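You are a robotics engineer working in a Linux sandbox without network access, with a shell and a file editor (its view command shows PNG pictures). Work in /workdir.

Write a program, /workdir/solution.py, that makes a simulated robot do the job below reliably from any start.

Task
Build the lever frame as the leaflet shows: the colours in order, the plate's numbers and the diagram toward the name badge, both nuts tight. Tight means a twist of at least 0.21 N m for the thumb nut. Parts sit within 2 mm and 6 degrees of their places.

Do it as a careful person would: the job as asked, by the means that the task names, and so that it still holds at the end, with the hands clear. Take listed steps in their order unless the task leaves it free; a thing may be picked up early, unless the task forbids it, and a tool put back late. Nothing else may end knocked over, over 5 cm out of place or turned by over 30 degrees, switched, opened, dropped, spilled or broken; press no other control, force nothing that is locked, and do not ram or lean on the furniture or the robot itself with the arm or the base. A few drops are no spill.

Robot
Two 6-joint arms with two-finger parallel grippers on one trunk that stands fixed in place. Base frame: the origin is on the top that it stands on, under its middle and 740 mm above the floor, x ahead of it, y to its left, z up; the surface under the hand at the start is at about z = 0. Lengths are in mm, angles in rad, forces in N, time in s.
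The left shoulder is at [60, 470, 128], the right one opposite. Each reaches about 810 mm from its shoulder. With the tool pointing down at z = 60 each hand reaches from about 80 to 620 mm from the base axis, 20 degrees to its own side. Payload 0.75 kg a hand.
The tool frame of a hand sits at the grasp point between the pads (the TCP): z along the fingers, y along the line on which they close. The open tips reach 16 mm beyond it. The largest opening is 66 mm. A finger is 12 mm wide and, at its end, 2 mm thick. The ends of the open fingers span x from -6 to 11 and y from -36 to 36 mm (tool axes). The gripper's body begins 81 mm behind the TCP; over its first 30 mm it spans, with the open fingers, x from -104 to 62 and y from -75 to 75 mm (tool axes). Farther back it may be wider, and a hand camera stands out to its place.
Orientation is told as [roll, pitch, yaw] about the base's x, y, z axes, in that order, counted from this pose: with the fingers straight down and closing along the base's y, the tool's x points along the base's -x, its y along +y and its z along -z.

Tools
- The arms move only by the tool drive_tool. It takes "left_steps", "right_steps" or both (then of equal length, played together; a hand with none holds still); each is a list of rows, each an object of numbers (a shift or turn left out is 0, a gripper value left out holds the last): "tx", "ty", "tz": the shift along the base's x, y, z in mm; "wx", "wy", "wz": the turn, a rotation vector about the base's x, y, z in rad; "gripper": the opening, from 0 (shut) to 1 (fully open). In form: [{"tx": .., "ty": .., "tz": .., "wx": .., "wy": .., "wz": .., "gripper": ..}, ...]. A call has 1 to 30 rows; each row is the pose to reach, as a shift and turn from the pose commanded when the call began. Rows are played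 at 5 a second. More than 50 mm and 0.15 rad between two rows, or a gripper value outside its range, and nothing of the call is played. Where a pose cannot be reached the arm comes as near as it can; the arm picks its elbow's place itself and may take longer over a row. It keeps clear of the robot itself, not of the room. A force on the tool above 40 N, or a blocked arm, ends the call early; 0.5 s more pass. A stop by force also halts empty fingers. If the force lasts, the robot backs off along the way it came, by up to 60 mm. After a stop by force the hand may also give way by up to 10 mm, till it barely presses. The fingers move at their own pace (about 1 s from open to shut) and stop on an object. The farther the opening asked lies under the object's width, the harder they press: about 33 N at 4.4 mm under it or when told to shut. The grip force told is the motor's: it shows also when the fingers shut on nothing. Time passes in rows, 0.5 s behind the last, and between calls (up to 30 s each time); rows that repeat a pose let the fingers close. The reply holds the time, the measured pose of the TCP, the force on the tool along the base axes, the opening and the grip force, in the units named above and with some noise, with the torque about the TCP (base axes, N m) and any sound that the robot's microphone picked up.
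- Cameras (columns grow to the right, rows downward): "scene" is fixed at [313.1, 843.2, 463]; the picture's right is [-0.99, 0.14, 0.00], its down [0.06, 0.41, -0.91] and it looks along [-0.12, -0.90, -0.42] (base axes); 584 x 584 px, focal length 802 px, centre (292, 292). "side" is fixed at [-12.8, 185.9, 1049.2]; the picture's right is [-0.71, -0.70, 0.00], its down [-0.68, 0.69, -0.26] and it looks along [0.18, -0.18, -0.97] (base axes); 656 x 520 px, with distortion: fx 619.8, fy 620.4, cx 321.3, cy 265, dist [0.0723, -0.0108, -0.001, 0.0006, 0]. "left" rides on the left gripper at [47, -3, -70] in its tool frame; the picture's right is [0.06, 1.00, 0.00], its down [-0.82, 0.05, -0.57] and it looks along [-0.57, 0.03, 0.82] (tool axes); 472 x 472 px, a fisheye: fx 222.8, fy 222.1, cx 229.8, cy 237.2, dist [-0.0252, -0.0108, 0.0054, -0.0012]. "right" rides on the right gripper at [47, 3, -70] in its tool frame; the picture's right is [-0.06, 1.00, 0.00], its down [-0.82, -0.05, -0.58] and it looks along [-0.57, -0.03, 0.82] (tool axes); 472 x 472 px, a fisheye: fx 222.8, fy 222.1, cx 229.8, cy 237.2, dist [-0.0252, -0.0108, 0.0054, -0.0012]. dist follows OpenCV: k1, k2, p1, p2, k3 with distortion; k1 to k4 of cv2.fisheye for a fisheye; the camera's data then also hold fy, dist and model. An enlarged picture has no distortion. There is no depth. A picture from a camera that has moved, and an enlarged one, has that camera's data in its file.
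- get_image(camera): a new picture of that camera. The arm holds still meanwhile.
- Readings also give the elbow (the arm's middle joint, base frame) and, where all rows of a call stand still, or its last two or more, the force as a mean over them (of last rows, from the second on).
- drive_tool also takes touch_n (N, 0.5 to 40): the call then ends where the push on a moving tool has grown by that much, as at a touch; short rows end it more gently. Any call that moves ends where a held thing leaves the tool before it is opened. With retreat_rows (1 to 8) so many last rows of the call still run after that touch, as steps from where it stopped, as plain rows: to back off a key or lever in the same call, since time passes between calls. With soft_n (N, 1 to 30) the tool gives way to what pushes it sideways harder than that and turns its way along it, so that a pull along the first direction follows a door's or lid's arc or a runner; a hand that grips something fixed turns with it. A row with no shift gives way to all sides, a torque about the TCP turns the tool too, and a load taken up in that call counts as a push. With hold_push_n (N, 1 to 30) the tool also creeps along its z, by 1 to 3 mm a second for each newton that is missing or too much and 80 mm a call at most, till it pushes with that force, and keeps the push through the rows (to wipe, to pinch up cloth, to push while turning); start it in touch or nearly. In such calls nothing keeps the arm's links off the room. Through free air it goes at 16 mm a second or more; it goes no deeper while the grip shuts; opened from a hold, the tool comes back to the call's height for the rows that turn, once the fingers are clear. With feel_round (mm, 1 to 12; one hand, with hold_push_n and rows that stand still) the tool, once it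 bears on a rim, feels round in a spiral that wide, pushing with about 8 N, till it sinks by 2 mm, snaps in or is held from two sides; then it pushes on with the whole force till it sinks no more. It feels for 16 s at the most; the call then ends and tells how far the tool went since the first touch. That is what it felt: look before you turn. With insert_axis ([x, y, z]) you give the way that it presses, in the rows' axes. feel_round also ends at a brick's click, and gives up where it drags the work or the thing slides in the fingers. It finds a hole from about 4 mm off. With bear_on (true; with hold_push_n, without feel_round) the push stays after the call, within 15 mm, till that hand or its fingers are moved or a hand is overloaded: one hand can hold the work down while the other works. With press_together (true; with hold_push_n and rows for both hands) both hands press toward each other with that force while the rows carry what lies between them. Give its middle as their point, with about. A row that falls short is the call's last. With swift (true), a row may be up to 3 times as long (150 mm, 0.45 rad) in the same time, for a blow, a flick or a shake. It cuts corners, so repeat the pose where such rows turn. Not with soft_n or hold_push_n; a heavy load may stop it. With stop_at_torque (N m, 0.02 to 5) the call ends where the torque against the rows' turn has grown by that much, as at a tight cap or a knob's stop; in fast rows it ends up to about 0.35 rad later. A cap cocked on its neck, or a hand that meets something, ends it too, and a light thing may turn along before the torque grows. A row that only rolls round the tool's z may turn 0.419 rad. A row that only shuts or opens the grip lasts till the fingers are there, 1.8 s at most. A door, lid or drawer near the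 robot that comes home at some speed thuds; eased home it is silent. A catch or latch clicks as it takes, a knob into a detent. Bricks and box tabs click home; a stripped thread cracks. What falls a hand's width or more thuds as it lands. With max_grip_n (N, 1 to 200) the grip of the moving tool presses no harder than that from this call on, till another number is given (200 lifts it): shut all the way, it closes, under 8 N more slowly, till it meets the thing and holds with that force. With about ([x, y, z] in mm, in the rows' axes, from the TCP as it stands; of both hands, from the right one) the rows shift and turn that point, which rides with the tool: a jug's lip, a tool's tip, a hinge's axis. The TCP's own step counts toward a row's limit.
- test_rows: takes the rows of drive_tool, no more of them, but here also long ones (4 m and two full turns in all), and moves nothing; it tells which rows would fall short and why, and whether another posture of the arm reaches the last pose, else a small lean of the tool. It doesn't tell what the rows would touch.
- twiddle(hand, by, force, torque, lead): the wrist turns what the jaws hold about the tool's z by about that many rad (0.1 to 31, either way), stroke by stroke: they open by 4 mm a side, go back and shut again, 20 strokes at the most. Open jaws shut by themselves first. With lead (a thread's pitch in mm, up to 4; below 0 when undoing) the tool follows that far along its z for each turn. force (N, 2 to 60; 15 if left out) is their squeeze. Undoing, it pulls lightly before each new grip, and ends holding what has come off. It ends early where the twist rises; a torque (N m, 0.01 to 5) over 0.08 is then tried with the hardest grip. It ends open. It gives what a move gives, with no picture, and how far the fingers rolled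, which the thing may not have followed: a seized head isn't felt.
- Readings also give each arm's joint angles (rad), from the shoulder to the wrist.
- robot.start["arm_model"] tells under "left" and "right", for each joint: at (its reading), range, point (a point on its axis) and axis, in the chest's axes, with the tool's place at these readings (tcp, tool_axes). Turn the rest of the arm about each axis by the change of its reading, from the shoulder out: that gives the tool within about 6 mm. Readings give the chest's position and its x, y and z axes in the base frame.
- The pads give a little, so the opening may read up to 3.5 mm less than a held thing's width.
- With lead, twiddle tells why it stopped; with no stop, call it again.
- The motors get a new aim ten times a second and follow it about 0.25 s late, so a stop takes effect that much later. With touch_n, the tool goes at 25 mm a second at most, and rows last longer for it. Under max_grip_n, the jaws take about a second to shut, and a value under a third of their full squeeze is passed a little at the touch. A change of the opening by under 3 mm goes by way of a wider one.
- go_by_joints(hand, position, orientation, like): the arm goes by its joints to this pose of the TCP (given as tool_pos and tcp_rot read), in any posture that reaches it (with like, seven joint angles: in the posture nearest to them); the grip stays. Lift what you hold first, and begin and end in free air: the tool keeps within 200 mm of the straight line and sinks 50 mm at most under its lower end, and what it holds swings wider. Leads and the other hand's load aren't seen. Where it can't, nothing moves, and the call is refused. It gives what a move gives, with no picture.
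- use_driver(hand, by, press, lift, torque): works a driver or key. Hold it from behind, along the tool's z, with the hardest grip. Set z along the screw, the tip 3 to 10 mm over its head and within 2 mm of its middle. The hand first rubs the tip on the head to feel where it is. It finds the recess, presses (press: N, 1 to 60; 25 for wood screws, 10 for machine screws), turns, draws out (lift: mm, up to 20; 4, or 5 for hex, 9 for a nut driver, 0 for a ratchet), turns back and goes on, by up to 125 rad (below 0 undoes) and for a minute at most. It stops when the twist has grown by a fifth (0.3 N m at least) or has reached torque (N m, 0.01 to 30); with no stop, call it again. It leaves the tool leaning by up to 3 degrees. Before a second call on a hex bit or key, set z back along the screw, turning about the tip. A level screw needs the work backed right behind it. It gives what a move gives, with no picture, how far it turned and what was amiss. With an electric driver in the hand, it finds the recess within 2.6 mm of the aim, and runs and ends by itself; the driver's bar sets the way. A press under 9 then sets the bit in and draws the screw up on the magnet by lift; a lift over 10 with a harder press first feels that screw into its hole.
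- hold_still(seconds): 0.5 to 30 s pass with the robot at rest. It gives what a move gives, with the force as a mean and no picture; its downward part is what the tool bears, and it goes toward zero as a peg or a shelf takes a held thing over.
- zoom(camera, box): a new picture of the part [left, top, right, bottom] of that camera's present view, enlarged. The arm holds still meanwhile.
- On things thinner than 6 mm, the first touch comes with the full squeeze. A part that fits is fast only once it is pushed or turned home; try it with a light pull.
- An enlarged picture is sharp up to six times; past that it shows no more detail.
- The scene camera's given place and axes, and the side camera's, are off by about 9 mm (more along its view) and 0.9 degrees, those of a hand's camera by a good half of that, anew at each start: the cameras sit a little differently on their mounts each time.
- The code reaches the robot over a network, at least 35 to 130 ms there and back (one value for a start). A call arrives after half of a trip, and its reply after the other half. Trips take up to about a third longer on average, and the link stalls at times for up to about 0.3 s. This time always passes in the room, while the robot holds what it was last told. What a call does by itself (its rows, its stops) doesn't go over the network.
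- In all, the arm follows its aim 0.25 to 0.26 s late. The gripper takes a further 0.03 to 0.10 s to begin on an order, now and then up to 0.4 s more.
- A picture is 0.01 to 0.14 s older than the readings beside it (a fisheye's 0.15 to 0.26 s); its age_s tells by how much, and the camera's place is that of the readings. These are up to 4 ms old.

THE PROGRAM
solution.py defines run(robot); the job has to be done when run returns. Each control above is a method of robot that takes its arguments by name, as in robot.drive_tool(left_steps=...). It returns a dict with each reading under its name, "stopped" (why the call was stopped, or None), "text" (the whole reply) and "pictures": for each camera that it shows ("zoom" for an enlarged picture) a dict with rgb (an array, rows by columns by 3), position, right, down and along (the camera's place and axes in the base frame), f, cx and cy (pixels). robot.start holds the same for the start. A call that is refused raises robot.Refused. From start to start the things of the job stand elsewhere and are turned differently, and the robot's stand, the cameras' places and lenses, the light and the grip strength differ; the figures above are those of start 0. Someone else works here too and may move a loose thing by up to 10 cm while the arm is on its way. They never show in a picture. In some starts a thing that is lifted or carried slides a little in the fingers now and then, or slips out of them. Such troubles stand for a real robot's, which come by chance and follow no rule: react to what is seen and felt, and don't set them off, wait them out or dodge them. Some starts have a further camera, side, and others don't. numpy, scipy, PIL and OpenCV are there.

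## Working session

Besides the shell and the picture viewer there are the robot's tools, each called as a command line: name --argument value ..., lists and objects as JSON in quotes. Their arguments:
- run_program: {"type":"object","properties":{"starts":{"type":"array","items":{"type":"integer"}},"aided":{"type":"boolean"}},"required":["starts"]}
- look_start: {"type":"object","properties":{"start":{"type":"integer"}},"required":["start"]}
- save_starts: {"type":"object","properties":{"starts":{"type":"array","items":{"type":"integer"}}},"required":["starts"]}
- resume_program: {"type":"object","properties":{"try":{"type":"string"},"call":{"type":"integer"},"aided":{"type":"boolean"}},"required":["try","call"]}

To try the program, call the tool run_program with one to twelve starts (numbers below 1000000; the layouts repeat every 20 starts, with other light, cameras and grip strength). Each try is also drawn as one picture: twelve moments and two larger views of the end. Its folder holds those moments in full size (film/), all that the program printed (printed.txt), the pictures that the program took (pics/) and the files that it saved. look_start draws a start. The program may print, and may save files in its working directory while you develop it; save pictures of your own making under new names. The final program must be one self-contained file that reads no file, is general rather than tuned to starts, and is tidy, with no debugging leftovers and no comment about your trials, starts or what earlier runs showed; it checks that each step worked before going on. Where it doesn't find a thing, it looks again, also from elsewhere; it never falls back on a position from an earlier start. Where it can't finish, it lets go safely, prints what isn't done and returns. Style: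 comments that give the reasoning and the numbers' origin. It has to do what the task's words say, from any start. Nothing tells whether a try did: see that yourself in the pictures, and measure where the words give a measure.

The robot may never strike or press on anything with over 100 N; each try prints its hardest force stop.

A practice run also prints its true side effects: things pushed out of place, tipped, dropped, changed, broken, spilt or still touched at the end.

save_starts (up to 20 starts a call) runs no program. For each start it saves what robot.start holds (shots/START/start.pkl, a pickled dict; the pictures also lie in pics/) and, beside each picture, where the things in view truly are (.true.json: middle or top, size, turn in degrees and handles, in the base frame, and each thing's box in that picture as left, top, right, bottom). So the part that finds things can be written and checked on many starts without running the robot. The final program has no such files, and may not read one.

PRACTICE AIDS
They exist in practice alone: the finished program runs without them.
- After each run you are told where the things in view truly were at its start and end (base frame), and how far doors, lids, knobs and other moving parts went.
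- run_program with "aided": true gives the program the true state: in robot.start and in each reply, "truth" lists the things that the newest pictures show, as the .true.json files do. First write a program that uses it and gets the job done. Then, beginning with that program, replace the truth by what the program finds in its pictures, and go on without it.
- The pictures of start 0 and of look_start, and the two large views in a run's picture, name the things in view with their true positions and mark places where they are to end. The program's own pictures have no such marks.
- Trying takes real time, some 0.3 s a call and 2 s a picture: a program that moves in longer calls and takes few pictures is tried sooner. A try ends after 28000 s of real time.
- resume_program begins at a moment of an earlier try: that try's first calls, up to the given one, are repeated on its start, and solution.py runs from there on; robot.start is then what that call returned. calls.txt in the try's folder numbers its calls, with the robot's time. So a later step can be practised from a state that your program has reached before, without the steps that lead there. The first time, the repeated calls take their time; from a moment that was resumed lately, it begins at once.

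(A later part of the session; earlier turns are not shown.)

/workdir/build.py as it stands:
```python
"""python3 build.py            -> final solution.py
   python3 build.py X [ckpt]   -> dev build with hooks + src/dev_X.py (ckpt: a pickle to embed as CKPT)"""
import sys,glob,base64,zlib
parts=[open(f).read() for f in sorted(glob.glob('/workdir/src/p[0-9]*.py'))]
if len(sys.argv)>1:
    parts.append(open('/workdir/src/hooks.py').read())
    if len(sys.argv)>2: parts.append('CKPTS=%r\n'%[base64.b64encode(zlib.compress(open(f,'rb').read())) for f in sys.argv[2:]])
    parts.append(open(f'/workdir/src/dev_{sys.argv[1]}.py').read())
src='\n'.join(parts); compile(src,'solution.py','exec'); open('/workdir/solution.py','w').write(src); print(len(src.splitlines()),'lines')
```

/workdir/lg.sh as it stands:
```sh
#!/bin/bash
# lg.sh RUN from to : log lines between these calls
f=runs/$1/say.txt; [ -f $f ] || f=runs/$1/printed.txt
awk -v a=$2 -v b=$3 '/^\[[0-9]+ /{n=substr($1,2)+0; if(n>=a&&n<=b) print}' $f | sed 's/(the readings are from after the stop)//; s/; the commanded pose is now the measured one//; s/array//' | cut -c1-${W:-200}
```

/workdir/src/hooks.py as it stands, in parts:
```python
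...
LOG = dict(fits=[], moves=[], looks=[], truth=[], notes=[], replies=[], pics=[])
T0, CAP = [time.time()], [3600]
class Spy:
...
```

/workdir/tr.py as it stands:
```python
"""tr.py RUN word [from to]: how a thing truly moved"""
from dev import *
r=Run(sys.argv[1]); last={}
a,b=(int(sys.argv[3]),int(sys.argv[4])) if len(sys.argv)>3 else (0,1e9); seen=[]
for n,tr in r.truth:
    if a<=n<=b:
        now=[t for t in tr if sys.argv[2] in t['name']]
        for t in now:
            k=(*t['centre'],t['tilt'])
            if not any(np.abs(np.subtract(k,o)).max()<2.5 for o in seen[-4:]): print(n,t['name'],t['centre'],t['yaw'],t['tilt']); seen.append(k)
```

resume_program --try "035_start47" --call 608 --aided true

```text
start 47: the program ran to its end; ended at 1069 s after 106 calls; force stops 0; side effects: none; picture: runs/037_start47/film.png
truly, at the start (base frame, mm): lever frame base middle [285.0, 51.0, 36.0], turned -76.0 degrees; yellow signal lever middle [323.0, 330.0, 67.0], turned -90.0 degrees; red signal lever middle [237.0, 386.0, 67.0], turned -90.0 degrees; blue signal lever middle [323.0, 274.0, 67.0], turned -90.0 degrees; black signal lever middle [237.0, 330.0, 67.0], turned -90.0 degrees; brown signal lever middle [323.0, 386.0, 67.0], turned -90.0 degrees; white signal lever middle [237.0, 274.0, 67.0], turned -90.0 degrees; slotted plate middle [288.0, -291.0, 21.0], turned -89.0 degrees; spacer pillar middle [206.0, -177.0, 23.0], turned -89.0 degrees; spacer pillar middle [207.0, -227.0, 23.0], turned -89.0 degrees; track diagram middle [378.0, -290.0, 60.0], turned -89.0 degrees; thumb nut middle [211.0, -332.0, 13.0], turned 91.0 degrees; thumb nut middle [212.0, -397.0, 13.0], turned 91.0 degrees; lever frame leaflet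 middle [498.0, 47.0, 133.0], turned -89.0 degrees; fittings board middle [293.0, -291.0, 10.0], turned -89.0 degrees; lever board middle [280.0, 330.0, 7.0], turned -90.0 degrees
truly, at the end (base frame, mm): lever frame base middle [285.0, 51.0, 36.0], turned -76.0 degrees; yellow signal lever middle [249.0, 119.0, 79.0], turned -76.0 degrees; red signal lever middle [257.0, 90.0, 79.0], turned -75.0 degrees; blue signal lever middle [264.0, 60.0, 79.0], turned -76.0 degrees; black signal lever middle [271.0, 32.0, 79.0], turned -76.0 degrees; brown signal lever middle [279.0, 2.0, 79.0], turned -76.0 degrees; white signal lever middle [286.0, -27.0, 79.0], turned -76.0 degrees; slotted plate middle [267.0, 47.0, 55.0], turned -76.0 degrees; spacer pillar middle [237.0, 164.0, 35.0], turned -140.0 degrees; spacer pillar middle [298.0, -72.0, 35.0], turned 2.0 degrees; track diagram middle [378.0, -290.0, 60.0], turned -89.0 degrees; thumb nut middle [211.0, -332.0, 13.0], turned 91.0 degrees; thumb nut middle [212.0, -397.0, 13.0], turned 91.0 degrees; fittings board middle [293.0, -291.0, 10.0], turned -89.0 degrees; lever board middle [280.0, 330.0, 7.0], turned -90.0 degrees; lever frame leaflet middle [498.0, 47.0, 133.0], turned -89.0 degrees
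Fitted: plate
calls 714 time 1069.0 real 189
```

```bash
cd /workdir; ls runs | tail -3
```

```text
035_start48
036_start42
037_start47
```

```bash
cd /workdir; W=150 ./lg.sh 036_start42 0 9999 | grep -v "way\|examine\|spot\|STANDS" | head -50; echo; W=150 ./lg.sh 037_start47 0 9999 | grep -v "way\|examine\|spot\|STANDS" | head -40; python3 tr.py 037_start47 plate | head -20
```

```text
[286 441s] check diagram 0.0 [0. 0. 0. 0. 0. 0.]
[287 441s] check nut 0.83 [-0. 3.6 -2.1 0.1 0. -0.7]
[301 464s] FOUND plate [195.8 31. 10.6 22.1 -16.7 -74.9]
[303 470s]  base 0.86 295 [1. 0.1 0.3 0.1 0. 0.1]
[309 470s] STEP set_plate plate
[311 476s] check plate 0.86 [-0.5 -0.9 0. -1.5 0.2 -0. ]
[314 482s] dipped [-0.3 1.7 -1.5 0.3 -0.1 0.5] 10.13903348450926
[331 512s] FOUND plate [163.5 35.1 -0. -1.7 1.9 -73. ]
[333 521s] check plate 0.87 [-1. -0.3 0.7 2.2 -0.7 0.1]
[340 530s] gap 49.7 [-1.4 -0.7 -4.4 0.2 -0.6 -0.3]
[347 536s]  wide 0.4 0.89
[347 536s] sight plate 0.89 [ -2.7 0.9 -15.8 -0.4 8.5 0.3] 49.7
[357 573s] check plate 0.86 [-2.8 2.5 1.7 -0. 0. 0. ]
[362 580s] gap 49.5 [-0.3 6.9 -2.2 -0.2 -0.2 -0.5]
[366 590s] sight plate 0.91 [ 1.8 1. -5.4 0.2 -6.9 -0.7] 49.3
[367 590s]  base 0.97 132 [-0.8 -0. -0.5 -0.1 -0. -0.1]
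[370 594s] sight plate 0.89 [-0. 0.1 -0.1 0.1 -0.2 -0. ] 49.3
[379 604s] over [ 0.7 -0.9 139.7 -0.2 -0.1 -0.1]
[381 606s] sight plate 0.87 [ 0.1 -0.1 -0.3 0. -0.4 0.1] 49.3
[381 606s] PAST 139.0 0 [ -0.4 0.1 134.6 0. -0.3 0.2] -3.7
[383 608s] sight plate 0.84 [-0.1 0. -0.1 -0. -0. -0. ] 49.3
[383 608s] SLIDE [ 0.1 0.8 122.3 -0. -0.1 0.2] 122.5
[386 612s] sight plate 0.82 [-0.1 0.1 0. 0. -0.1 -0. ] 49.3
[386 612s] SLIDE [ 0.8 0. 109.9 0. -0.2 -0. ] 110.3
[389 615s] sight plate 0.79 [ 0. -0.2 -0.4 -0.1 -0.2 0.1] 49.3
[389 615s] SLIDE [ 0.7 -1. 96.3 -0.2 -0.3 -0. ] 97.2
[394 620s] sight plate 0.81 [ 0. 0. 0.2 0. 0.1 -0. ] 49.3
[394 620s] SLIDE [ 0.3 0.5 87.4 0.4 0.5 0.1] 88.6
[396 622s] sight plate 0.82 [ 0. -0. -0.2 0. -0. 0. ] 49.3
[397 622s]  base 0.94 134 [-0.4 0.5 -0.2 -0. -0. -0. ]
[406 632s] over [ 0.1 -0.6 76.5 0.2 0.2 0.1]
[408 635s] sight plate 0.82 [-0.1 -0.1 -0. 0. -0.2 0. ] 49.3
[408 635s] PAST 72.0 0 [-0.6 0.7 66.3 0.2 -0.2 0. ] -5.1
[410 638s] sight plate 0.79 [ 0.1 -0.3 0.1 -0.1 -0.1 0.3] 49.3
[410 638s] PAST 57.5 0 [-0.7 0.9 57.9 0.2 -0.1 0. ] 0.8
[412 642s] sight plate 0.81 [ 0.2 -0.3 -0.5 -0.1 -0.7 0.2] 49.3
[412 642s] PAST 57.5 1.5 [-1. 0.9 57.9 0.2 -0.1 0. ] 0.7
[414 648s] sight plate 0.76 [ 0. -0.2 -0.1 0. -0. 0.1] 49.3
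[414 648s] PAST 57.5 2.5 [-1. -0.3 52.8 0.1 -0.1 0.1] -4.4
[418 652s]  base 0.91 296 [-0.2 -0.3 1.2 -0.1 -0. 0.1]
[418 652s] CONFIRM plate 0.81 [-0.9 0.1 0.2 -0.4 0.1 0. ] 0.6

[638 967s] FOUND plate [112.2 92.3 -0.5 -0.7 -1.1 101. ]
[640 972s]  base 0.83 345 [ 0.3 -0. 0.2 -0. -0. 0. ]
[646 972s] STEP set_plate plate
[649 981s] check plate 0.76 [ 2.4 0.5 0.5 -0. 0.3 0.1]
[654 987s] gap 49.6 [ 1.8 -6.4 -0.9 0.6 0. -0.6]
[658 991s] sight plate 0.84 [ 1.7 1.1 -15.7 -0. 7.4 0.6] 49.5
[664 1000s] check plate 0.8 [-1. -1.4 0.7 -0. 0.1 0. ]
[669 1006s] gap 49.1 [-0.3 -0.3 -1.8 0.1 -0.3 -0.2]
[674 1025s] sight plate 0.83 [ 0.7 -0.3 0.7 -0.1 0. 0.1] 49.1
[675 1025s]  base 0.84 150 [ 0. -0.4 -0.3 -0. -0. -0. ]
[678 1029s] sight plate 0.83 [-0.1 0. -0.1 -0.1 -0.1 -0. ] 49.1
[683 1034s] over [ -0. -0. 140.5 -0.1 -0.1 -0. ]
[685 1036s] sight plate 0.78 [-0. -0. -0. -0.1 -0.1 0. ] 49.1
[685 1036s] PAST 139.0 0 [ 1. -0.6 130.6 -0.3 -0.4 -0.1] -7.3
[690 1041s] sight plate 0.76 [ 0.1 0. -0. -0.1 -0. -0. ] 49.1
[690 1041s] SLIDE [ 0.5 0.5 116.7 -0.1 0. -0. ] 116.7
[692 1043s] sight plate 0.71 [ 0.1 -0. -0. -0.1 -0. 0. ] 49.1
[692 1043s] SLIDE [ 1.1 0.1 101.1 -0.3 0. -0.1] 101.3
[695 1046s] sight plate 0.73 [-0.1 -0.1 -0. -0. -0.1 0. ] 49.1
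[695 1046s] SLIDE [-0.3 -0. 88.9 0.1 0.3 0. ] 89.6
[697 1047s] sight plate 0.75 [ 0. -0. -0.1 -0. -0.1 -0. ] 49.1
[697 1047s] SLIDE [-0.2 -0.2 86.5 0. 0.2 0. ] 87.0
[699 1048s] sight plate 0.77 [ 0. 0.1 0.2 -0.1 0.1 -0. ] 49.1
[700 1048s]  base 0.91 130 [-0.5 0.6 -0.3 0. -0. -0.1]
[702 1051s] over [-0.1 0. 75.8 -0. 0.2 0. ]
[704 1053s] sight plate 0.71 [-0.1 -0.1 0.3 0. 0.1 0. ] 49.1
[704 1053s] PAST 72.0 0 [-0.3 -0.9 64.3 0.4 0.1 0.2] -7.2
[706 1056s] sight plate 0.61 [-0. -0.3 -0. 0.1 0. 0.1] 49.1
[706 1056s] PAST 57.5 0 [-1.1 -0.9 53.2 0.6 0.2 0.3] -3.5
[710 1060s]  base 0.91 304 [ 0.3 -0.6 0.5 -0.1 -0. 0. ]
[710 1060s] CONFIRM plate 0.69 [-0.8 -0.3 0. -0.2 0.1 0.1] 0.4
0 slotted plate [111.0, 91.0, 3.0] 101.0 0
654 slotted plate [102.0, 93.0, 3.0] 102.0 1
655 slotted plate [102.0, 91.0, 10.0] 102.0 3
656 slotted plate [102.0, 91.0, 20.0] 102.0 7
657 slotted plate [164.0, 15.0, 21.0] 91.0 8
659 slotted plate [164.0, 11.0, 6.0] 90.0 1
660 slotted plate [165.0, 11.0, 3.0] 90.0 0
670 slotted plate [164.0, 10.0, 16.0] 90.0 0
671 slotted plate [164.0, 10.0, 34.0] 90.0 0
672 slotted plate [246.0, 14.0, 188.0] -126.0 0
673 slotted plate [218.0, 34.0, 168.0] -75.0 0
676 slotted plate [269.0, 47.0, 166.0] -75.0 0
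677 slotted plate [270.0, 48.0, 150.0] -75.0 0
679 slotted plate [269.0, 46.0, 144.0] -76.0 0
684 slotted plate [268.0, 45.0, 133.0] -76.0 0
689 slotted plate [269.0, 45.0, 119.0] -76.0 0
691 slotted plate [269.0, 45.0, 104.0] -76.0 0
694 slotted plate [269.0, 46.0, 91.0] -76.0 1
698 slotted plate [268.0, 45.0, 84.0] -76.0 0
701 slotted plate [269.0, 47.0, 79.0] -76.0 1
```

```bash
cd /workdir && sed -i 's/^T0, CAP = \[time.time()\], \[3600\]/T0, CAP = [time.time()], [4200]/' src/hooks.py && python3 build.py a && grep -c "fake" solution.py
```

```text
2376 lines
0
```

run_program --starts '[50,51,52,53,54,55,56,57,58,59,60,61]'

```text
start 50: the program ran to its end; ended at 1204 s after 710 calls; force stops 0; side effects: none; picture: runs/038_start50/film.png
truly, at the start (base frame, mm): lever frame base middle [276.0, 55.0, 36.0], turned -92.0 degrees; yellow signal lever middle [308.0, 321.0, 67.0], turned -97.0 degrees; red signal lever middle [230.0, 387.0, 67.0], turned -97.0 degrees; blue signal lever middle [301.0, 265.0, 67.0], turned -97.0 degrees; black signal lever middle [223.0, 332.0, 67.0], turned -97.0 degrees; brown signal lever middle [315.0, 376.0, 67.0], turned -97.0 degrees; white signal lever middle [216.0, 276.0, 67.0], turned -97.0 degrees; slotted plate middle [286.0, -278.0, 21.0], turned -91.0 degrees; spacer pillar middle [208.0, -162.0, 23.0], turned -91.0 degrees; spacer pillar middle [207.0, -212.0, 23.0], turned -91.0 degrees; track diagram middle [376.0, -279.0, 60.0], turned -91.0 degrees; thumb nut middle [209.0, -317.0, 13.0], turned 89.0 degrees; thumb nut middle [208.0, -382.0, 13.0], turned 89.0 degrees; lever frame leaflet middle [506.0, 54.0, 133.0], turned -91.0 degrees; fittings board middle [291.0, -278.0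, 10.0], turned -91.0 degrees; lever board middle [265.0, 326.0, 7.0], turned -97.0 degrees
truly, at the end (base frame, mm): lever frame base middle [275.0, 55.0, 36.0], turned -93.0 degrees; yellow signal lever middle [261.0, 130.0, 79.0], turned -92.0 degrees; red signal lever middle [259.0, 100.0, 79.0], turned -92.0 degrees; blue signal lever middle [258.0, 71.0, 79.0], turned -93.0 degrees; black signal lever middle [257.0, 40.0, 79.0], turned -93.0 degrees; brown signal lever middle [255.0, 10.0, 79.0], turned -93.0 degrees; white signal lever middle [254.0, -20.0, 79.0], turned -93.0 degrees; slotted plate middle [258.0, 56.0, 55.0], turned -93.0 degrees; spacer pillar middle [263.0, 177.0, 35.0], turned 130.0 degrees; spacer pillar middle [251.0, -67.0, 35.0], turned -23.0 degrees; track diagram middle [319.0, 52.0, 72.0], turned -92.0 degrees; thumb nut middle [263.0, 177.0, 64.0], turned -47.0 degrees; thumb nut middle [252.0, -66.0, 64.0], turned 120.0 degrees; lever board middle [265.0, 327.0, 7.0], turned -97.0 degrees; fittings board middle [291.0, -278.0, 10.0], turned -91.0 degrees; lever frame leaflet middle [506.0, 54.0, 133.0], turned -91.0 degrees
Fitted: the yellow lever
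Fitted: the red lever
Fitted: the blue lever
Fitted: the black lever
Fitted: the brown lever
Fitted: the white lever
Fitted: the left pillar
Fitted: the right pillar
Fitted: the plate
Fitted: the left nut
Fitted: the right nut
Fitted: the diagram
The lever frame is built.
calls 710 time 1203.5 real 1789

start 51: the program ran to its end; ended at 1363 s after 771 calls; force stops 0; side effects: none; picture: runs/038_start51/film.png
truly, at the start (base frame, mm): lever frame base middle [300.0, 46.0, 36.0], turned -89.0 degrees; yellow signal lever middle [323.0, 330.0, 67.0], turned -90.0 degrees; red signal lever middle [237.0, 386.0, 67.0], turned -90.0 degrees; blue signal lever middle [323.0, 274.0, 67.0], turned -90.0 degrees; black signal lever middle [237.0, 330.0, 67.0], turned -90.0 degrees; brown signal lever middle [323.0, 386.0, 67.0], turned -90.0 degrees; white signal lever middle [237.0, 274.0, 67.0], turned -90.0 degrees; slotted plate middle [289.0, -284.0, 21.0], turned -91.0 degrees; spacer pillar middle [210.0, -168.0, 23.0], turned -91.0 degrees; spacer pillar middle [209.0, -218.0, 23.0], turned -91.0 degrees; track diagram middle [379.0, -285.0, 60.0], turned -91.0 degrees; thumb nut middle [211.0, -323.0, 13.0], turned 89.0 degrees; thumb nut middle [211.0, -388.0, 13.0], turned 89.0 degrees; lever frame leaflet middle [507.0, 50.0, 133.0], turned -90.0 degrees; fittings board middle [294.0, -284.0, 10.0], turned -91.0 degrees; lever board middle [280.0, 330.0, 7.0], turned -90.0 degrees
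truly, at the end (base frame, mm): lever frame base middle [298.0, 45.0, 36.0], turned -89.0 degrees; yellow signal lever middle [279.0, 119.0, 79.0], turned -89.0 degrees; red signal lever middle [279.0, 90.0, 79.0], turned -89.0 degrees; blue signal lever middle [280.0, 60.0, 79.0], turned -89.0 degrees; black signal lever middle [280.0, 29.0, 79.0], turned -89.0 degrees; brown signal lever middle [281.0, -1.0, 79.0], turned -89.0 degrees; white signal lever middle [281.0, -30.0, 79.0], turned -89.0 degrees; slotted plate middle [280.0, 45.0, 55.0], turned -89.0 degrees; spacer pillar middle [278.0, 166.0, 35.0], turned 39.0 degrees; spacer pillar middle [281.0, -77.0, 35.0], turned 39.0 degrees; track diagram middle [342.0, 45.0, 72.0], turned -89.0 degrees; thumb nut middle [279.0, 166.0, 64.0], turned -66.0 degrees; thumb nut middle [282.0, -78.0, 64.0], turned 81.0 degrees; lever board middle [280.0, 330.0, 7.0], turned -90.0 degrees; fittings board middle [294.0, -283.0, 10.0], turned -91.0 degrees; lever frame leaflet middle [507.0, 50.0, 133.0], turned -90.0 degrees
Fitted: the yellow lever
Fitted: the red lever
Fitted: the blue lever
Fitted: the black lever
Fitted: the brown lever
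Fitted: the white lever
Fitted: the left pillar
Fitted: the right pillar
Setback: the right arm: stopped in row 9 (right hand): the held thing left the tool; the commanded pose is now the measured one
Setback: the plate catches on a stud
Fitted: the plate
Fitted: the left nut
Fitted: the right nut
Fitted: the diagram
The lever frame is built.
calls 771 time 1362.6 real 1953

start 52: the program ran to its end; ended at 1301 s after 779 calls; force stops 0; side effects: none; picture: runs/038_start52/film.png
truly, at the start (base frame, mm): lever frame base middle [292.0, 59.0, 36.0], turned -76.0 degrees; yellow signal lever middle [323.0, 330.0, 67.0], turned -90.0 degrees; red signal lever middle [237.0, 386.0, 67.0], turned -90.0 degrees; blue signal lever middle [323.0, 274.0, 67.0], turned -90.0 degrees; black signal lever middle [237.0, 330.0, 67.0], turned -90.0 degrees; brown signal lever middle [323.0, 386.0, 67.0], turned -90.0 degrees; white signal lever middle [237.0, 274.0, 67.0], turned -90.0 degrees; slotted plate middle [282.0, -286.0, 21.0], turned -93.0 degrees; spacer pillar middle [209.0, -167.0, 23.0], turned -93.0 degrees; spacer pillar middle [206.0, -217.0, 23.0], turned -93.0 degrees; track diagram middle [372.0, -292.0, 60.0], turned -93.0 degrees; thumb nut middle [203.0, -322.0, 13.0], turned 87.0 degrees; thumb nut middle [199.0, -387.0, 13.0], turned 87.0 degrees; lever frame leaflet middle [516.0, 36.0, 133.0], turned -93.0 degrees; fittings board middle [287.0, -287.0, 10.0], turned -93.0 degrees; lever board middle [280.0, 330.0, 7.0], turned -90.0 degrees
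truly, at the end (base frame, mm): lever frame base middle [292.0, 58.0, 36.0], turned -76.0 degrees; yellow signal lever middle [256.0, 127.0, 79.0], turned -76.0 degrees; red signal lever middle [263.0, 97.0, 79.0], turned -76.0 degrees; blue signal lever middle [270.0, 68.0, 79.0], turned -76.0 degrees; black signal lever middle [278.0, 39.0, 79.0], turned -76.0 degrees; brown signal lever middle [285.0, 10.0, 79.0], turned -76.0 degrees; white signal lever middle [292.0, -19.0, 79.0], turned -76.0 degrees; slotted plate middle [274.0, 54.0, 55.0], turned -76.0 degrees; spacer pillar middle [244.0, 172.0, 35.0], turned -171.0 degrees; spacer pillar middle [304.0, -64.0, 35.0], turned -8.0 degrees; track diagram middle [334.0, 68.0, 72.0], turned -76.0 degrees; thumb nut middle [245.0, 172.0, 64.0], turned -28.0 degrees; thumb nut middle [303.0, -65.0, 64.0], turned 95.0 degrees; fittings board middle [287.0, -287.0, 10.0], turned -93.0 degrees; lever board middle [280.0, 330.0, 7.0], turned -90.0 degrees; lever frame leaflet middle [517.0, 36.0, 133.0], turned -93.0 degrees
Fitted: the yellow lever
Fitted: the red lever
Fitted: the blue lever
Fitted: the black lever
Fitted: the brown lever
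Fitted: the white lever
Fitted: the left pillar
Fitted: the right pillar
Setback: the plate catches on a stud
Fitted: the plate
Fitted: the left nut
Fitted: the right nut
Fitted: the diagram
The lever frame is built.
calls 779 time 1301.1 real 1953

start 53: the program ran to its end; ended at 722 s after 494 calls; force stops 0; side effects: none; picture: runs/038_start53/film.png
truly, at the start (base frame, mm): lever frame base middle [287.0, 35.0, 36.0], turned -91.0 degrees; yellow signal lever middle [313.0, 336.0, 67.0], turned -86.0 degrees; red signal lever middle [224.0, 386.0, 67.0], turned -86.0 degrees; blue signal lever middle [317.0, 280.0, 67.0], turned -86.0 degrees; black signal lever middle [228.0, 330.0, 67.0], turned -86.0 degrees; brown signal lever middle [310.0, 392.0, 67.0], turned -86.0 degrees; white signal lever middle [232.0, 275.0, 67.0], turned -86.0 degrees; slotted plate middle [283.0, -287.0, 21.0], turned -90.0 degrees; spacer pillar middle [204.0, -171.0, 23.0], turned -90.0 degrees; spacer pillar middle [203.0, -221.0, 23.0], turned -90.0 degrees; track diagram middle [373.0, -287.0, 60.0], turned -90.0 degrees; thumb nut middle [205.0, -326.0, 13.0], turned 90.0 degrees; thumb nut middle [205.0, -391.0, 13.0], turned 90.0 degrees; lever frame leaflet middle [500.0, 47.0, 133.0], turned -90.0 degrees; lever board middle [271.0, 333.0, 7.0], turned -86.0 degrees; fittings board middle [287.0, -287.0, 10.0], turned -90.0 degrees
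truly, at the end (base frame, mm): lever frame base middle [288.0, 36.0, 36.0], turned -91.0 degrees; yellow signal lever middle [271.0, 111.0, 79.0], turned -91.0 degrees; red signal lever middle [271.0, 81.0, 79.0], turned -91.0 degrees; blue signal lever middle [270.0, 51.0, 79.0], turned -91.0 degrees; black signal lever middle [269.0, 21.0, 79.0], turned -91.0 degrees; brown signal lever middle [269.0, -9.0, 79.0], turned -91.0 degrees; white signal lever middle [268.0, -39.0, 79.0], turned -91.0 degrees; slotted plate middle [270.0, 36.0, 55.0], turned -91.0 degrees; spacer pillar middle [273.0, 158.0, 35.0], turned 126.0 degrees; spacer pillar middle [267.0, -86.0, 35.0], turned -18.0 degrees; track diagram middle [373.0, -287.0, 60.0], turned -90.0 degrees; thumb nut middle [273.0, 158.0, 70.0], turned -144.0 degrees; thumb nut middle [205.0, -391.0, 13.0], turned 90.0 degrees; lever board middle [270.0, 333.0, 7.0], turned -86.0 degrees; fittings board middle [287.0, -287.0, 10.0], turned -90.0 degrees; lever frame leaflet middle [500.0, 47.0, 133.0], turned -90.0 degrees
Fitted: the yellow lever
Fitted: the red lever
Fitted: the blue lever
Fitted: the black lever
Fitted: the brown lever
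Fitted: the white lever
Fitted: the left pillar
Fitted: the right pillar
Setback: the plate catches on a stud
Fitted: the plate
Setback: the nut does not sit in its place
Setback: the nut does not sit in its place
Setback: the nut does not sit in its place
Setback: the nut does not sit in its place
Setback: the nut does not sit in its place
Setback: the nut does not sit in its place
Setback: the nut does not sit in its place
Setback: the nut does not sit in its place
Not done: the left nut, the right nut, the diagram
calls 494 time 721.8 real 1084

start 54: the program ran to its end; ended at 1088 s after 632 calls; force stops 0; side effects: none; picture: runs/038_start54/film.png
truly, at the start (base frame, mm): lever frame base middle [286.0, 59.0, 36.0], turned -82.0 degrees; yellow signal lever middle [306.0, 343.0, 67.0], turned -80.0 degrees; red signal lever middle [212.0, 384.0, 67.0], turned -80.0 degrees; blue signal lever middle [316.0, 288.0, 67.0], turned -80.0 degrees; black signal lever middle [222.0, 329.0, 67.0], turned -80.0 degrees; brown signal lever middle [297.0, 399.0, 67.0], turned -80.0 degrees; white signal lever middle [231.0, 274.0, 67.0], turned -80.0 degrees; slotted plate middle [275.0, -291.0, 21.0], turned -90.0 degrees; spacer pillar middle [196.0, -176.0, 23.0], turned -90.0 degrees; spacer pillar middle [196.0, -226.0, 23.0], turned -90.0 degrees; track diagram middle [365.0, -291.0, 60.0], turned -90.0 degrees; thumb nut middle [198.0, -331.0, 13.0], turned 90.0 degrees; thumb nut middle [198.0, -396.0, 13.0], turned 90.0 degrees; lever frame leaflet middle [491.0, 44.0, 133.0], turned -90.0 degrees; lever board middle [264.0, 336.0, 7.0], turned -80.0 degrees; fittings board middle [280.0, -291.0, 10.0], turned -90.0 degrees
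truly, at the end (base frame, mm): lever frame base middle [285.0, 58.0, 36.0], turned -83.0 degrees; yellow signal lever middle [258.0, 130.0, 79.0], turned -83.0 degrees; red signal lever middle [261.0, 100.0, 79.0], turned -83.0 degrees; blue signal lever middle [266.0, 71.0, 79.0], turned -83.0 degrees; black signal lever middle [269.0, 40.0, 79.0], turned -83.0 degrees; brown signal lever middle [273.0, 11.0, 79.0], turned -83.0 degrees; white signal lever middle [276.0, -19.0, 79.0], turned -83.0 degrees; slotted plate middle [267.0, 55.0, 55.0], turned -83.0 degrees; spacer pillar middle [252.0, 176.0, 35.0], turned -91.0 degrees; spacer pillar middle [283.0, -65.0, 35.0], turned 18.0 degrees; track diagram middle [329.0, 63.0, 72.0], turned -83.0 degrees; thumb nut middle [252.0, 177.0, 64.0], turned 94.0 degrees; thumb nut middle [283.0, -65.0, 64.0], turned 90.0 degrees; fittings board middle [280.0, -291.0, 10.0], turned -90.0 degrees; lever board middle [264.0, 336.0, 7.0], turned -80.0 degrees; lever frame leaflet middle [491.0, 44.0, 133.0], turned -90.0 degrees
Fitted: the yellow lever
Fitted: the red lever
Fitted: the blue lever
Fitted: the black lever
Fitted: the brown lever
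Fitted: the white lever
Fitted: the left pillar
Fitted: the right pillar
Fitted: the plate
Fitted: the left nut
Fitted: the right nut
Fitted: the diagram
The lever frame is built.
calls 632 time 1087.5 real 1655

start 55: the program ran to its end; ended at 1333 s after 777 calls; force stops 0; side effects: none; picture: runs/038_start55/film.png
truly, at the start (base frame, mm): lever frame base middle [261.0, 46.0, 36.0], turned -99.0 degrees; yellow signal lever middle [323.0, 330.0, 67.0], turned -90.0 degrees; red signal lever middle [237.0, 386.0, 67.0], turned -90.0 degrees; blue signal lever middle [323.0, 274.0, 67.0], turned -90.0 degrees; black signal lever middle [237.0, 330.0, 67.0], turned -90.0 degrees; brown signal lever middle [323.0, 386.0, 67.0], turned -90.0 degrees; white signal lever middle [237.0, 274.0, 67.0], turned -90.0 degrees; slotted plate middle [285.0, -285.0, 21.0], turned -90.0 degrees; spacer pillar middle [205.0, -170.0, 23.0], turned -90.0 degrees; spacer pillar middle [205.0, -220.0, 23.0], turned -90.0 degrees; track diagram middle [375.0, -285.0, 60.0], turned -90.0 degrees; thumb nut middle [208.0, -325.0, 13.0], turned 90.0 degrees; thumb nut middle [208.0, -390.0, 13.0], turned 90.0 degrees; lever frame leaflet middle [500.0, 51.0, 133.0], turned -90.0 degrees; fittings board middle [290.0, -285.0, 10.0], turned -90.0 degrees; lever board middle [280.0, 330.0, 7.0], turned -90.0 degrees
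truly, at the end (base frame, mm): lever frame base middle [262.0, 46.0, 36.0], turned -99.0 degrees; yellow signal lever middle [256.0, 123.0, 79.0], turned -99.0 degrees; red signal lever middle [251.0, 93.0, 79.0], turned -99.0 degrees; blue signal lever middle [246.0, 63.0, 79.0], turned -99.0 degrees; black signal lever middle [242.0, 34.0, 79.0], turned -99.0 degrees; brown signal lever middle [237.0, 4.0, 79.0], turned -99.0 degrees; white signal lever middle [232.0, -25.0, 79.0], turned -99.0 degrees; slotted plate middle [244.0, 48.0, 55.0], turned -99.0 degrees; spacer pillar middle [263.0, 169.0, 35.0], turned 174.0 degrees; spacer pillar middle [225.0, -72.0, 35.0], turned -32.0 degrees; track diagram middle [305.0, 38.0, 72.0], turned -99.0 degrees; thumb nut middle [263.0, 169.0, 64.0], turned -51.0 degrees; thumb nut middle [225.0, -72.0, 64.0], turned 129.0 degrees; lever board middle [280.0, 330.0, 7.0], turned -90.0 degrees; fittings board middle [290.0, -284.0, 10.0], turned -90.0 degrees; lever frame leaflet middle [500.0, 51.0, 133.0], turned -90.0 degrees
Fitted: the yellow lever
Fitted: the red lever
Fitted: the blue lever
Fitted: the black lever
Fitted: the brown lever
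Fitted: the white lever
Fitted: the left pillar
Fitted: the right pillar
Setback: the plate catches on a stud
Fitted: the plate
Fitted: the left nut
Fitted: the right nut
Fitted: the diagram
The lever frame is built.
calls 777 time 1333.3 real 2041

start 56: the program ran to its end; ended at 1181 s after 686 calls; force stops 0; side effects: none; picture: runs/038_start56/film.png
truly, at the start (base frame, mm): lever frame base middle [286.0, 68.0, 36.0], turned -85.0 degrees; yellow signal lever middle [317.0, 326.0, 67.0], turned -95.0 degrees; red signal lever middle [236.0, 389.0, 67.0], turned -95.0 degrees; blue signal lever middle [312.0, 270.0, 67.0], turned -95.0 degrees; black signal lever middle [231.0, 333.0, 67.0], turned -95.0 degrees; brown signal lever middle [321.0, 382.0, 67.0], turned -95.0 degrees; white signal lever middle [227.0, 277.0, 67.0], turned -95.0 degrees; slotted plate middle [285.0, -277.0, 21.0], turned -89.0 degrees; spacer pillar middle [203.0, -164.0, 23.0], turned -89.0 degrees; spacer pillar middle [204.0, -214.0, 23.0], turned -89.0 degrees; track diagram middle [375.0, -275.0, 60.0], turned -89.0 degrees; thumb nut middle [209.0, -319.0, 13.0], turned 91.0 degrees; thumb nut middle [210.0, -384.0, 13.0], turned 91.0 degrees; lever frame leaflet middle [493.0, 63.0, 133.0], turned -89.0 degrees; lever board middle [274.0, 330.0, 7.0], turned -95.0 degrees; fittings board middle [290.0, -277.0, 10.0], turned -89.0 degrees
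truly, at the end (base frame, mm): lever frame base middle [285.0, 68.0, 36.0], turned -85.0 degrees; yellow signal lever middle [261.0, 141.0, 79.0], turned -85.0 degrees; red signal lever middle [263.0, 111.0, 79.0], turned -85.0 degrees; blue signal lever middle [266.0, 81.0, 79.0], turned -85.0 degrees; black signal lever middle [269.0, 52.0, 79.0], turned -85.0 degrees; brown signal lever middle [271.0, 21.0, 79.0], turned -85.0 degrees; white signal lever middle [274.0, -9.0, 79.0], turned -85.0 degrees; slotted plate middle [268.0, 67.0, 55.0], turned -85.0 degrees; spacer pillar middle [257.0, 188.0, 35.0], turned -17.0 degrees; spacer pillar middle [278.0, -55.0, 35.0], turned -16.0 degrees; track diagram middle [329.0, 71.0, 72.0], turned -85.0 degrees; thumb nut middle [257.0, 188.0, 64.0], turned -1.0 degrees; thumb nut middle [278.0, -55.0, 64.0], turned 150.0 degrees; fittings board middle [290.0, -277.0, 10.0], turned -89.0 degrees; lever board middle [274.0, 330.0, 7.0], turned -95.0 degrees; lever frame leaflet middle [493.0, 63.0, 133.0], turned -89.0 degrees
Fitted: the yellow lever
Fitted: the red lever
Fitted: the blue lever
Fitted: the black lever
Fitted: the brown lever
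Fitted: the white lever
Fitted: the left pillar
Fitted: the right pillar
Setback: the plate catches on a stud
Fitted: the plate
Fitted: the left nut
Fitted: the right nut
Fitted: the diagram
The lever frame is built.
calls 686 time 1181.4 real 1861

start 57: the program ran to its end; ended at 1120 s after 691 calls; force stops 0; side effects: none; picture: runs/038_start57/film.png
truly, at the start (base frame, mm): lever frame base middle [275.0, 68.0, 36.0], turned -84.0 degrees; yellow signal lever middle [323.0, 330.0, 67.0], turned -90.0 degrees; red signal lever middle [237.0, 386.0, 67.0], turned -90.0 degrees; blue signal lever middle [323.0, 274.0, 67.0], turned -90.0 degrees; black signal lever middle [237.0, 330.0, 67.0], turned -90.0 degrees; brown signal lever middle [323.0, 386.0, 67.0], turned -90.0 degrees; white signal lever middle [237.0, 274.0, 67.0], turned -90.0 degrees; slotted plate middle [275.0, -288.0, 21.0], turned -90.0 degrees; spacer pillar middle [195.0, -173.0, 23.0], turned -90.0 degrees; spacer pillar middle [195.0, -223.0, 23.0], turned -90.0 degrees; track diagram middle [365.0, -287.0, 60.0], turned -90.0 degrees; thumb nut middle [198.0, -328.0, 13.0], turned 90.0 degrees; thumb nut middle [199.0, -393.0, 13.0], turned 90.0 degrees; lever frame leaflet middle [489.0, 48.0, 133.0], turned -90.0 degrees; fittings board middle [280.0, -288.0, 10.0], turned -90.0 degrees; lever board middle [280.0, 330.0, 7.0], turned -90.0 degrees
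truly, at the end (base frame, mm): lever frame base middle [274.0, 68.0, 36.0], turned -84.0 degrees; yellow signal lever middle [249.0, 140.0, 79.0], turned -85.0 degrees; red signal lever middle [252.0, 111.0, 79.0], turned -84.0 degrees; blue signal lever middle [255.0, 81.0, 79.0], turned -84.0 degrees; black signal lever middle [258.0, 51.0, 79.0], turned -84.0 degrees; brown signal lever middle [261.0, 21.0, 79.0], turned -84.0 degrees; white signal lever middle [264.0, -9.0, 79.0], turned -84.0 degrees; slotted plate middle [256.0, 66.0, 55.0], turned -84.0 degrees; spacer pillar middle [245.0, 187.0, 35.0], turned 34.0 degrees; spacer pillar middle [268.0, -55.0, 35.0], turned 19.0 degrees; track diagram middle [318.0, 71.0, 72.0], turned -84.0 degrees; thumb nut middle [244.0, 187.0, 64.0], turned -39.0 degrees; thumb nut middle [268.0, -56.0, 64.0], turned 148.0 degrees; fittings board middle [280.0, -288.0, 10.0], turned -90.0 degrees; lever board middle [280.0, 330.0, 7.0], turned -90.0 degrees; lever frame leaflet middle [489.0, 48.0, 133.0], turned -90.0 degrees
Fitted: the yellow lever
Fitted: the red lever
Fitted: the blue lever
Fitted: the black lever
Fitted: the brown lever
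Fitted: the white lever
Fitted: the left pillar
Fitted: the right pillar
Setback: the plate catches on a stud
Fitted: the plate
Fitted: the left nut
Fitted: the right nut
Fitted: the diagram
The lever frame is built.
calls 691 time 1119.5 real 1724

start 58: the program ran to its end; ended at 1243 s after 723 calls; force stops 0; side effects: none; picture: runs/038_start58/film.png
truly, at the start (base frame, mm): lever frame base middle [290.0, 57.0, 36.0], turned -98.0 degrees; yellow signal lever middle [313.0, 328.0, 67.0], turned -92.0 degrees; red signal lever middle [228.0, 386.0, 67.0], turned -92.0 degrees; blue signal lever middle [311.0, 272.0, 67.0], turned -92.0 degrees; black signal lever middle [227.0, 330.0, 67.0], turned -92.0 degrees; brown signal lever middle [314.0, 384.0, 67.0], turned -92.0 degrees; white signal lever middle [225.0, 274.0, 67.0], turned -92.0 degrees; slotted plate middle [284.0, -287.0, 21.0], turned -91.0 degrees; spacer pillar middle [206.0, -171.0, 23.0], turned -91.0 degrees; spacer pillar middle [205.0, -221.0, 23.0], turned -91.0 degrees; track diagram middle [374.0, -289.0, 60.0], turned -91.0 degrees; thumb nut middle [206.0, -326.0, 13.0], turned 89.0 degrees; thumb nut middle [204.0, -391.0, 13.0], turned 89.0 degrees; lever frame leaflet middle [505.0, 44.0, 133.0], turned -91.0 degrees; fittings board middle [288.0, -287.0, 10.0], turned -91.0 degrees; lever board middle [270.0, 329.0, 7.0], turned -92.0 degrees
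truly, at the end (base frame, mm): lever frame base middle [290.0, 56.0, 36.0], turned -98.0 degrees; yellow signal lever middle [283.0, 133.0, 79.0], turned -98.0 degrees; red signal lever middle [278.0, 104.0, 79.0], turned -98.0 degrees; blue signal lever middle [274.0, 74.0, 79.0], turned -98.0 degrees; black signal lever middle [270.0, 44.0, 79.0], turned -98.0 degrees; brown signal lever middle [266.0, 14.0, 79.0], turned -98.0 degrees; white signal lever middle [262.0, -16.0, 79.0], turned -98.0 degrees; slotted plate middle [273.0, 59.0, 55.0], turned -98.0 degrees; spacer pillar middle [289.0, 180.0, 35.0], turned 16.0 degrees; spacer pillar middle [255.0, -62.0, 35.0], turned -24.0 degrees; track diagram middle [334.0, 50.0, 72.0], turned -98.0 degrees; thumb nut middle [289.0, 180.0, 64.0], turned -108.0 degrees; thumb nut middle [255.0, -62.0, 64.0], turned 129.0 degrees; lever board middle [270.0, 329.0, 7.0], turned -92.0 degrees; fittings board middle [288.0, -287.0, 10.0], turned -91.0 degrees; lever frame leaflet middle [505.0, 44.0, 133.0], turned -91.0 degrees
Fitted: the yellow lever
Fitted: the red lever
Fitted: the blue lever
Fitted: the black lever
Fitted: the brown lever
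Fitted: the white lever
Fitted: the left pillar
Fitted: the right pillar
Setback: the plate catches on a stud
Fitted: the plate
Fitted: the left nut
Fitted: the right nut
Fitted: the diagram
The lever frame is built.
calls 723 time 1243.4 real 1912

start 59: the program ran to its end; ended at 1383 s after 817 calls; force stops 0; side effects: none; picture: runs/038_start59/film.png
truly, at the start (base frame, mm): lever frame base middle [294.0, 43.0, 36.0], turned -98.0 degrees; yellow signal lever middle [315.0, 345.0, 67.0], turned -81.0 degrees; red signal lever middle [221.0, 387.0, 67.0], turned -81.0 degrees; blue signal lever middle [324.0, 290.0, 67.0], turned -81.0 degrees; black signal lever middle [230.0, 331.0, 67.0], turned -81.0 degrees; brown signal lever middle [306.0, 400.0, 67.0], turned -81.0 degrees; white signal lever middle [239.0, 276.0, 67.0], turned -81.0 degrees; slotted plate middle [287.0, -281.0, 21.0], turned -88.0 degrees; spacer pillar middle [204.0, -168.0, 23.0], turned -88.0 degrees; spacer pillar middle [206.0, -218.0, 23.0], turned -88.0 degrees; track diagram middle [377.0, -279.0, 60.0], turned -88.0 degrees; thumb nut middle [212.0, -323.0, 13.0], turned 92.0 degrees; thumb nut middle [213.0, -388.0, 13.0], turned 92.0 degrees; lever frame leaflet middle [493.0, 60.0, 133.0], turned -88.0 degrees; fittings board middle [292.0, -281.0, 10.0], turned -88.0 degrees; lever board middle [273.0, 338.0, 7.0], turned -81.0 degrees
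truly, at the end (base frame, mm): lever frame base middle [293.0, 43.0, 36.0], turned -98.0 degrees; yellow signal lever middle [286.0, 119.0, 79.0], turned -98.0 degrees; red signal lever middle [282.0, 89.0, 79.0], turned -98.0 degrees; blue signal lever middle [277.0, 60.0, 79.0], turned -98.0 degrees; black signal lever middle [274.0, 30.0, 79.0], turned -98.0 degrees; brown signal lever middle [269.0, 0.0, 79.0], turned -98.0 degrees; white signal lever middle [265.0, -29.0, 79.0], turned -98.0 degrees; slotted plate middle [276.0, 46.0, 55.0], turned -98.0 degrees; spacer pillar middle [292.0, 166.0, 35.0], turned 107.0 degrees; spacer pillar middle [259.0, -76.0, 35.0], turned -17.0 degrees; track diagram middle [337.0, 36.0, 72.0], turned -98.0 degrees; thumb nut middle [292.0, 166.0, 64.0], turned -65.0 degrees; thumb nut middle [259.0, -76.0, 64.0], turned 175.0 degrees; fittings board middle [292.0, -281.0, 10.0], turned -88.0 degrees; lever board middle [272.0, 338.0, 7.0], turned -81.0 degrees; lever frame leaflet middle [493.0, 60.0, 133.0], turned -88.0 degrees
Fitted: the yellow lever
Setback: the left arm: stopped in row 8 (left hand): the held thing left the tool; the commanded pose is now the measured one
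Fitted: the red lever
Fitted: the blue lever
Fitted: the black lever
Fitted: the brown lever
Setback: the left arm: stopped in row 8 (left hand): the held thing left the tool; the commanded pose is now the measured one
Setback: the left arm: stopped in row 14 (left hand): the held thing left the tool; the commanded pose is now the measured one
Fitted: the white lever
Fitted: the left pillar
Fitted: the right pillar
Fitted: the plate
Fitted: the left nut
Fitted: the right nut
Fitted: the diagram
The lever frame is built.
calls 817 time 1382.9 real 2070

start 60: the program ran to its end; ended at 1300 s after 758 calls; force stops 0; side effects: none; picture: runs/038_start60/film.png
truly, at the start (base frame, mm): lever frame base middle [268.0, 33.0, 36.0], turned -85.0 degrees; yellow signal lever middle [305.0, 340.0, 67.0], turned -68.0 degrees; red signal lever middle [204.0, 360.0, 67.0], turned -68.0 degrees; blue signal lever middle [326.0, 289.0, 67.0], turned -68.0 degrees; black signal lever middle [225.0, 308.0, 67.0], turned -68.0 degrees; brown signal lever middle [284.0, 392.0, 67.0], turned -68.0 degrees; white signal lever middle [246.0, 256.0, 67.0], turned -68.0 degrees; slotted plate middle [285.0, -285.0, 21.0], turned -90.0 degrees; spacer pillar middle [205.0, -170.0, 23.0], turned -90.0 degrees; spacer pillar middle [205.0, -220.0, 23.0], turned -90.0 degrees; track diagram middle [375.0, -285.0, 60.0], turned -90.0 degrees; thumb nut middle [208.0, -325.0, 13.0], turned 90.0 degrees; thumb nut middle [208.0, -390.0, 13.0], turned 90.0 degrees; fittings board middle [290.0, -285.0, 10.0], turned -90.0 degrees; lever frame leaflet middle [500.0, 50.0, 133.0], turned -90.0 degrees; lever board middle [265.0, 324.0, 7.0], turned -68.0 degrees
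truly, at the end (base frame, mm): lever frame base middle [268.0, 33.0, 36.0], turned -85.0 degrees; yellow signal lever middle [243.0, 107.0, 79.0], turned -85.0 degrees; red signal lever middle [246.0, 77.0, 79.0], turned -85.0 degrees; blue signal lever middle [248.0, 47.0, 79.0], turned -85.0 degrees; black signal lever middle [251.0, 17.0, 79.0], turned -84.0 degrees; brown signal lever middle [254.0, -13.0, 79.0], turned -85.0 degrees; white signal lever middle [257.0, -43.0, 79.0], turned -85.0 degrees; slotted plate middle [251.0, 32.0, 55.0], turned -85.0 degrees; spacer pillar middle [239.0, 153.0, 35.0], turned -175.0 degrees; spacer pillar middle [261.0, -90.0, 35.0], turned 6.0 degrees; track diagram middle [312.0, 37.0, 72.0], turned -85.0 degrees; thumb nut middle [239.0, 153.0, 64.0], turned -61.0 degrees; thumb nut middle [261.0, -90.0, 64.0], turned 141.0 degrees; fittings board middle [290.0, -285.0, 10.0], turned -90.0 degrees; lever board middle [265.0, 325.0, 7.0], turned -68.0 degrees; lever frame leaflet middle [500.0, 50.0, 133.0], turned -90.0 degrees
Fitted: the yellow lever
Fitted: the red lever
Fitted: the blue lever
Fitted: the black lever
Fitted: the brown lever
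Fitted: the white lever
Fitted: the left pillar
Fitted: the right pillar
Setback: the plate catches on a stud
Fitted: the plate
Setback: the nut is not where it was
Fitted: the left nut
Fitted: the right nut
Fitted: the diagram
The lever frame is built.
calls 758 time 1299.5 real 1939

start 61: the program ran to its end; ended at 1223 s after 703 calls; force stops 0; side effects: none; picture: runs/038_start61/film.png
truly, at the start (base frame, mm): lever frame base middle [297.0, 56.0, 36.0], turned -77.0 degrees; yellow signal lever middle [307.0, 337.0, 67.0], turned -83.0 degrees; red signal lever middle [215.0, 383.0, 67.0], turned -83.0 degrees; blue signal lever middle [314.0, 281.0, 67.0], turned -83.0 degrees; black signal lever middle [222.0, 327.0, 67.0], turned -83.0 degrees; brown signal lever middle [300.0, 393.0, 67.0], turned -83.0 degrees; white signal lever middle [228.0, 271.0, 67.0], turned -83.0 degrees; slotted plate middle [285.0, -285.0, 21.0], turned -90.0 degrees; spacer pillar middle [205.0, -170.0, 23.0], turned -90.0 degrees; spacer pillar middle [205.0, -220.0, 23.0], turned -90.0 degrees; track diagram middle [375.0, -285.0, 60.0], turned -90.0 degrees; thumb nut middle [208.0, -325.0, 13.0], turned 90.0 degrees; thumb nut middle [208.0, -390.0, 13.0], turned 90.0 degrees; lever frame leaflet middle [500.0, 50.0, 133.0], turned -90.0 degrees; fittings board middle [290.0, -285.0, 10.0], turned -90.0 degrees; lever board middle [264.0, 332.0, 7.0], turned -83.0 degrees
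truly, at the end (base frame, mm): lever frame base middle [295.0, 54.0, 36.0], turned -78.0 degrees; yellow signal lever middle [262.0, 124.0, 79.0], turned -78.0 degrees; red signal lever middle [268.0, 95.0, 79.0], turned -78.0 degrees; blue signal lever middle [274.0, 66.0, 79.0], turned -78.0 degrees; black signal lever middle [280.0, 36.0, 79.0], turned -78.0 degrees; brown signal lever middle [286.0, 7.0, 79.0], turned -78.0 degrees; white signal lever middle [292.0, -23.0, 79.0], turned -78.0 degrees; slotted plate middle [278.0, 51.0, 55.0], turned -78.0 degrees; spacer pillar middle [253.0, 170.0, 35.0], turned -167.0 degrees; spacer pillar middle [301.0, -69.0, 35.0], turned 27.0 degrees; track diagram middle [338.0, 63.0, 72.0], turned -78.0 degrees; thumb nut middle [253.0, 170.0, 64.0], turned -31.0 degrees; thumb nut middle [302.0, -69.0, 64.0], turned 149.0 degrees; fittings board middle [290.0, -285.0, 10.0], turned -90.0 degrees; lever board middle [264.0, 332.0, 7.0], turned -83.0 degrees; lever frame leaflet middle [500.0, 50.0, 133.0], turned -90.0 degrees
Fitted: the yellow lever
Fitted: the red lever
Fitted: the blue lever
Fitted: the black lever
Fitted: the brown lever
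Fitted: the white lever
Fitted: the left pillar
Fitted: the right pillar
Setback: the plate catches on a stud
Fitted: the plate
Fitted: the left nut
Fitted: the right nut
Fitted: the diagram
The lever frame is built.
calls 703 time 1223.3 real 1863
```

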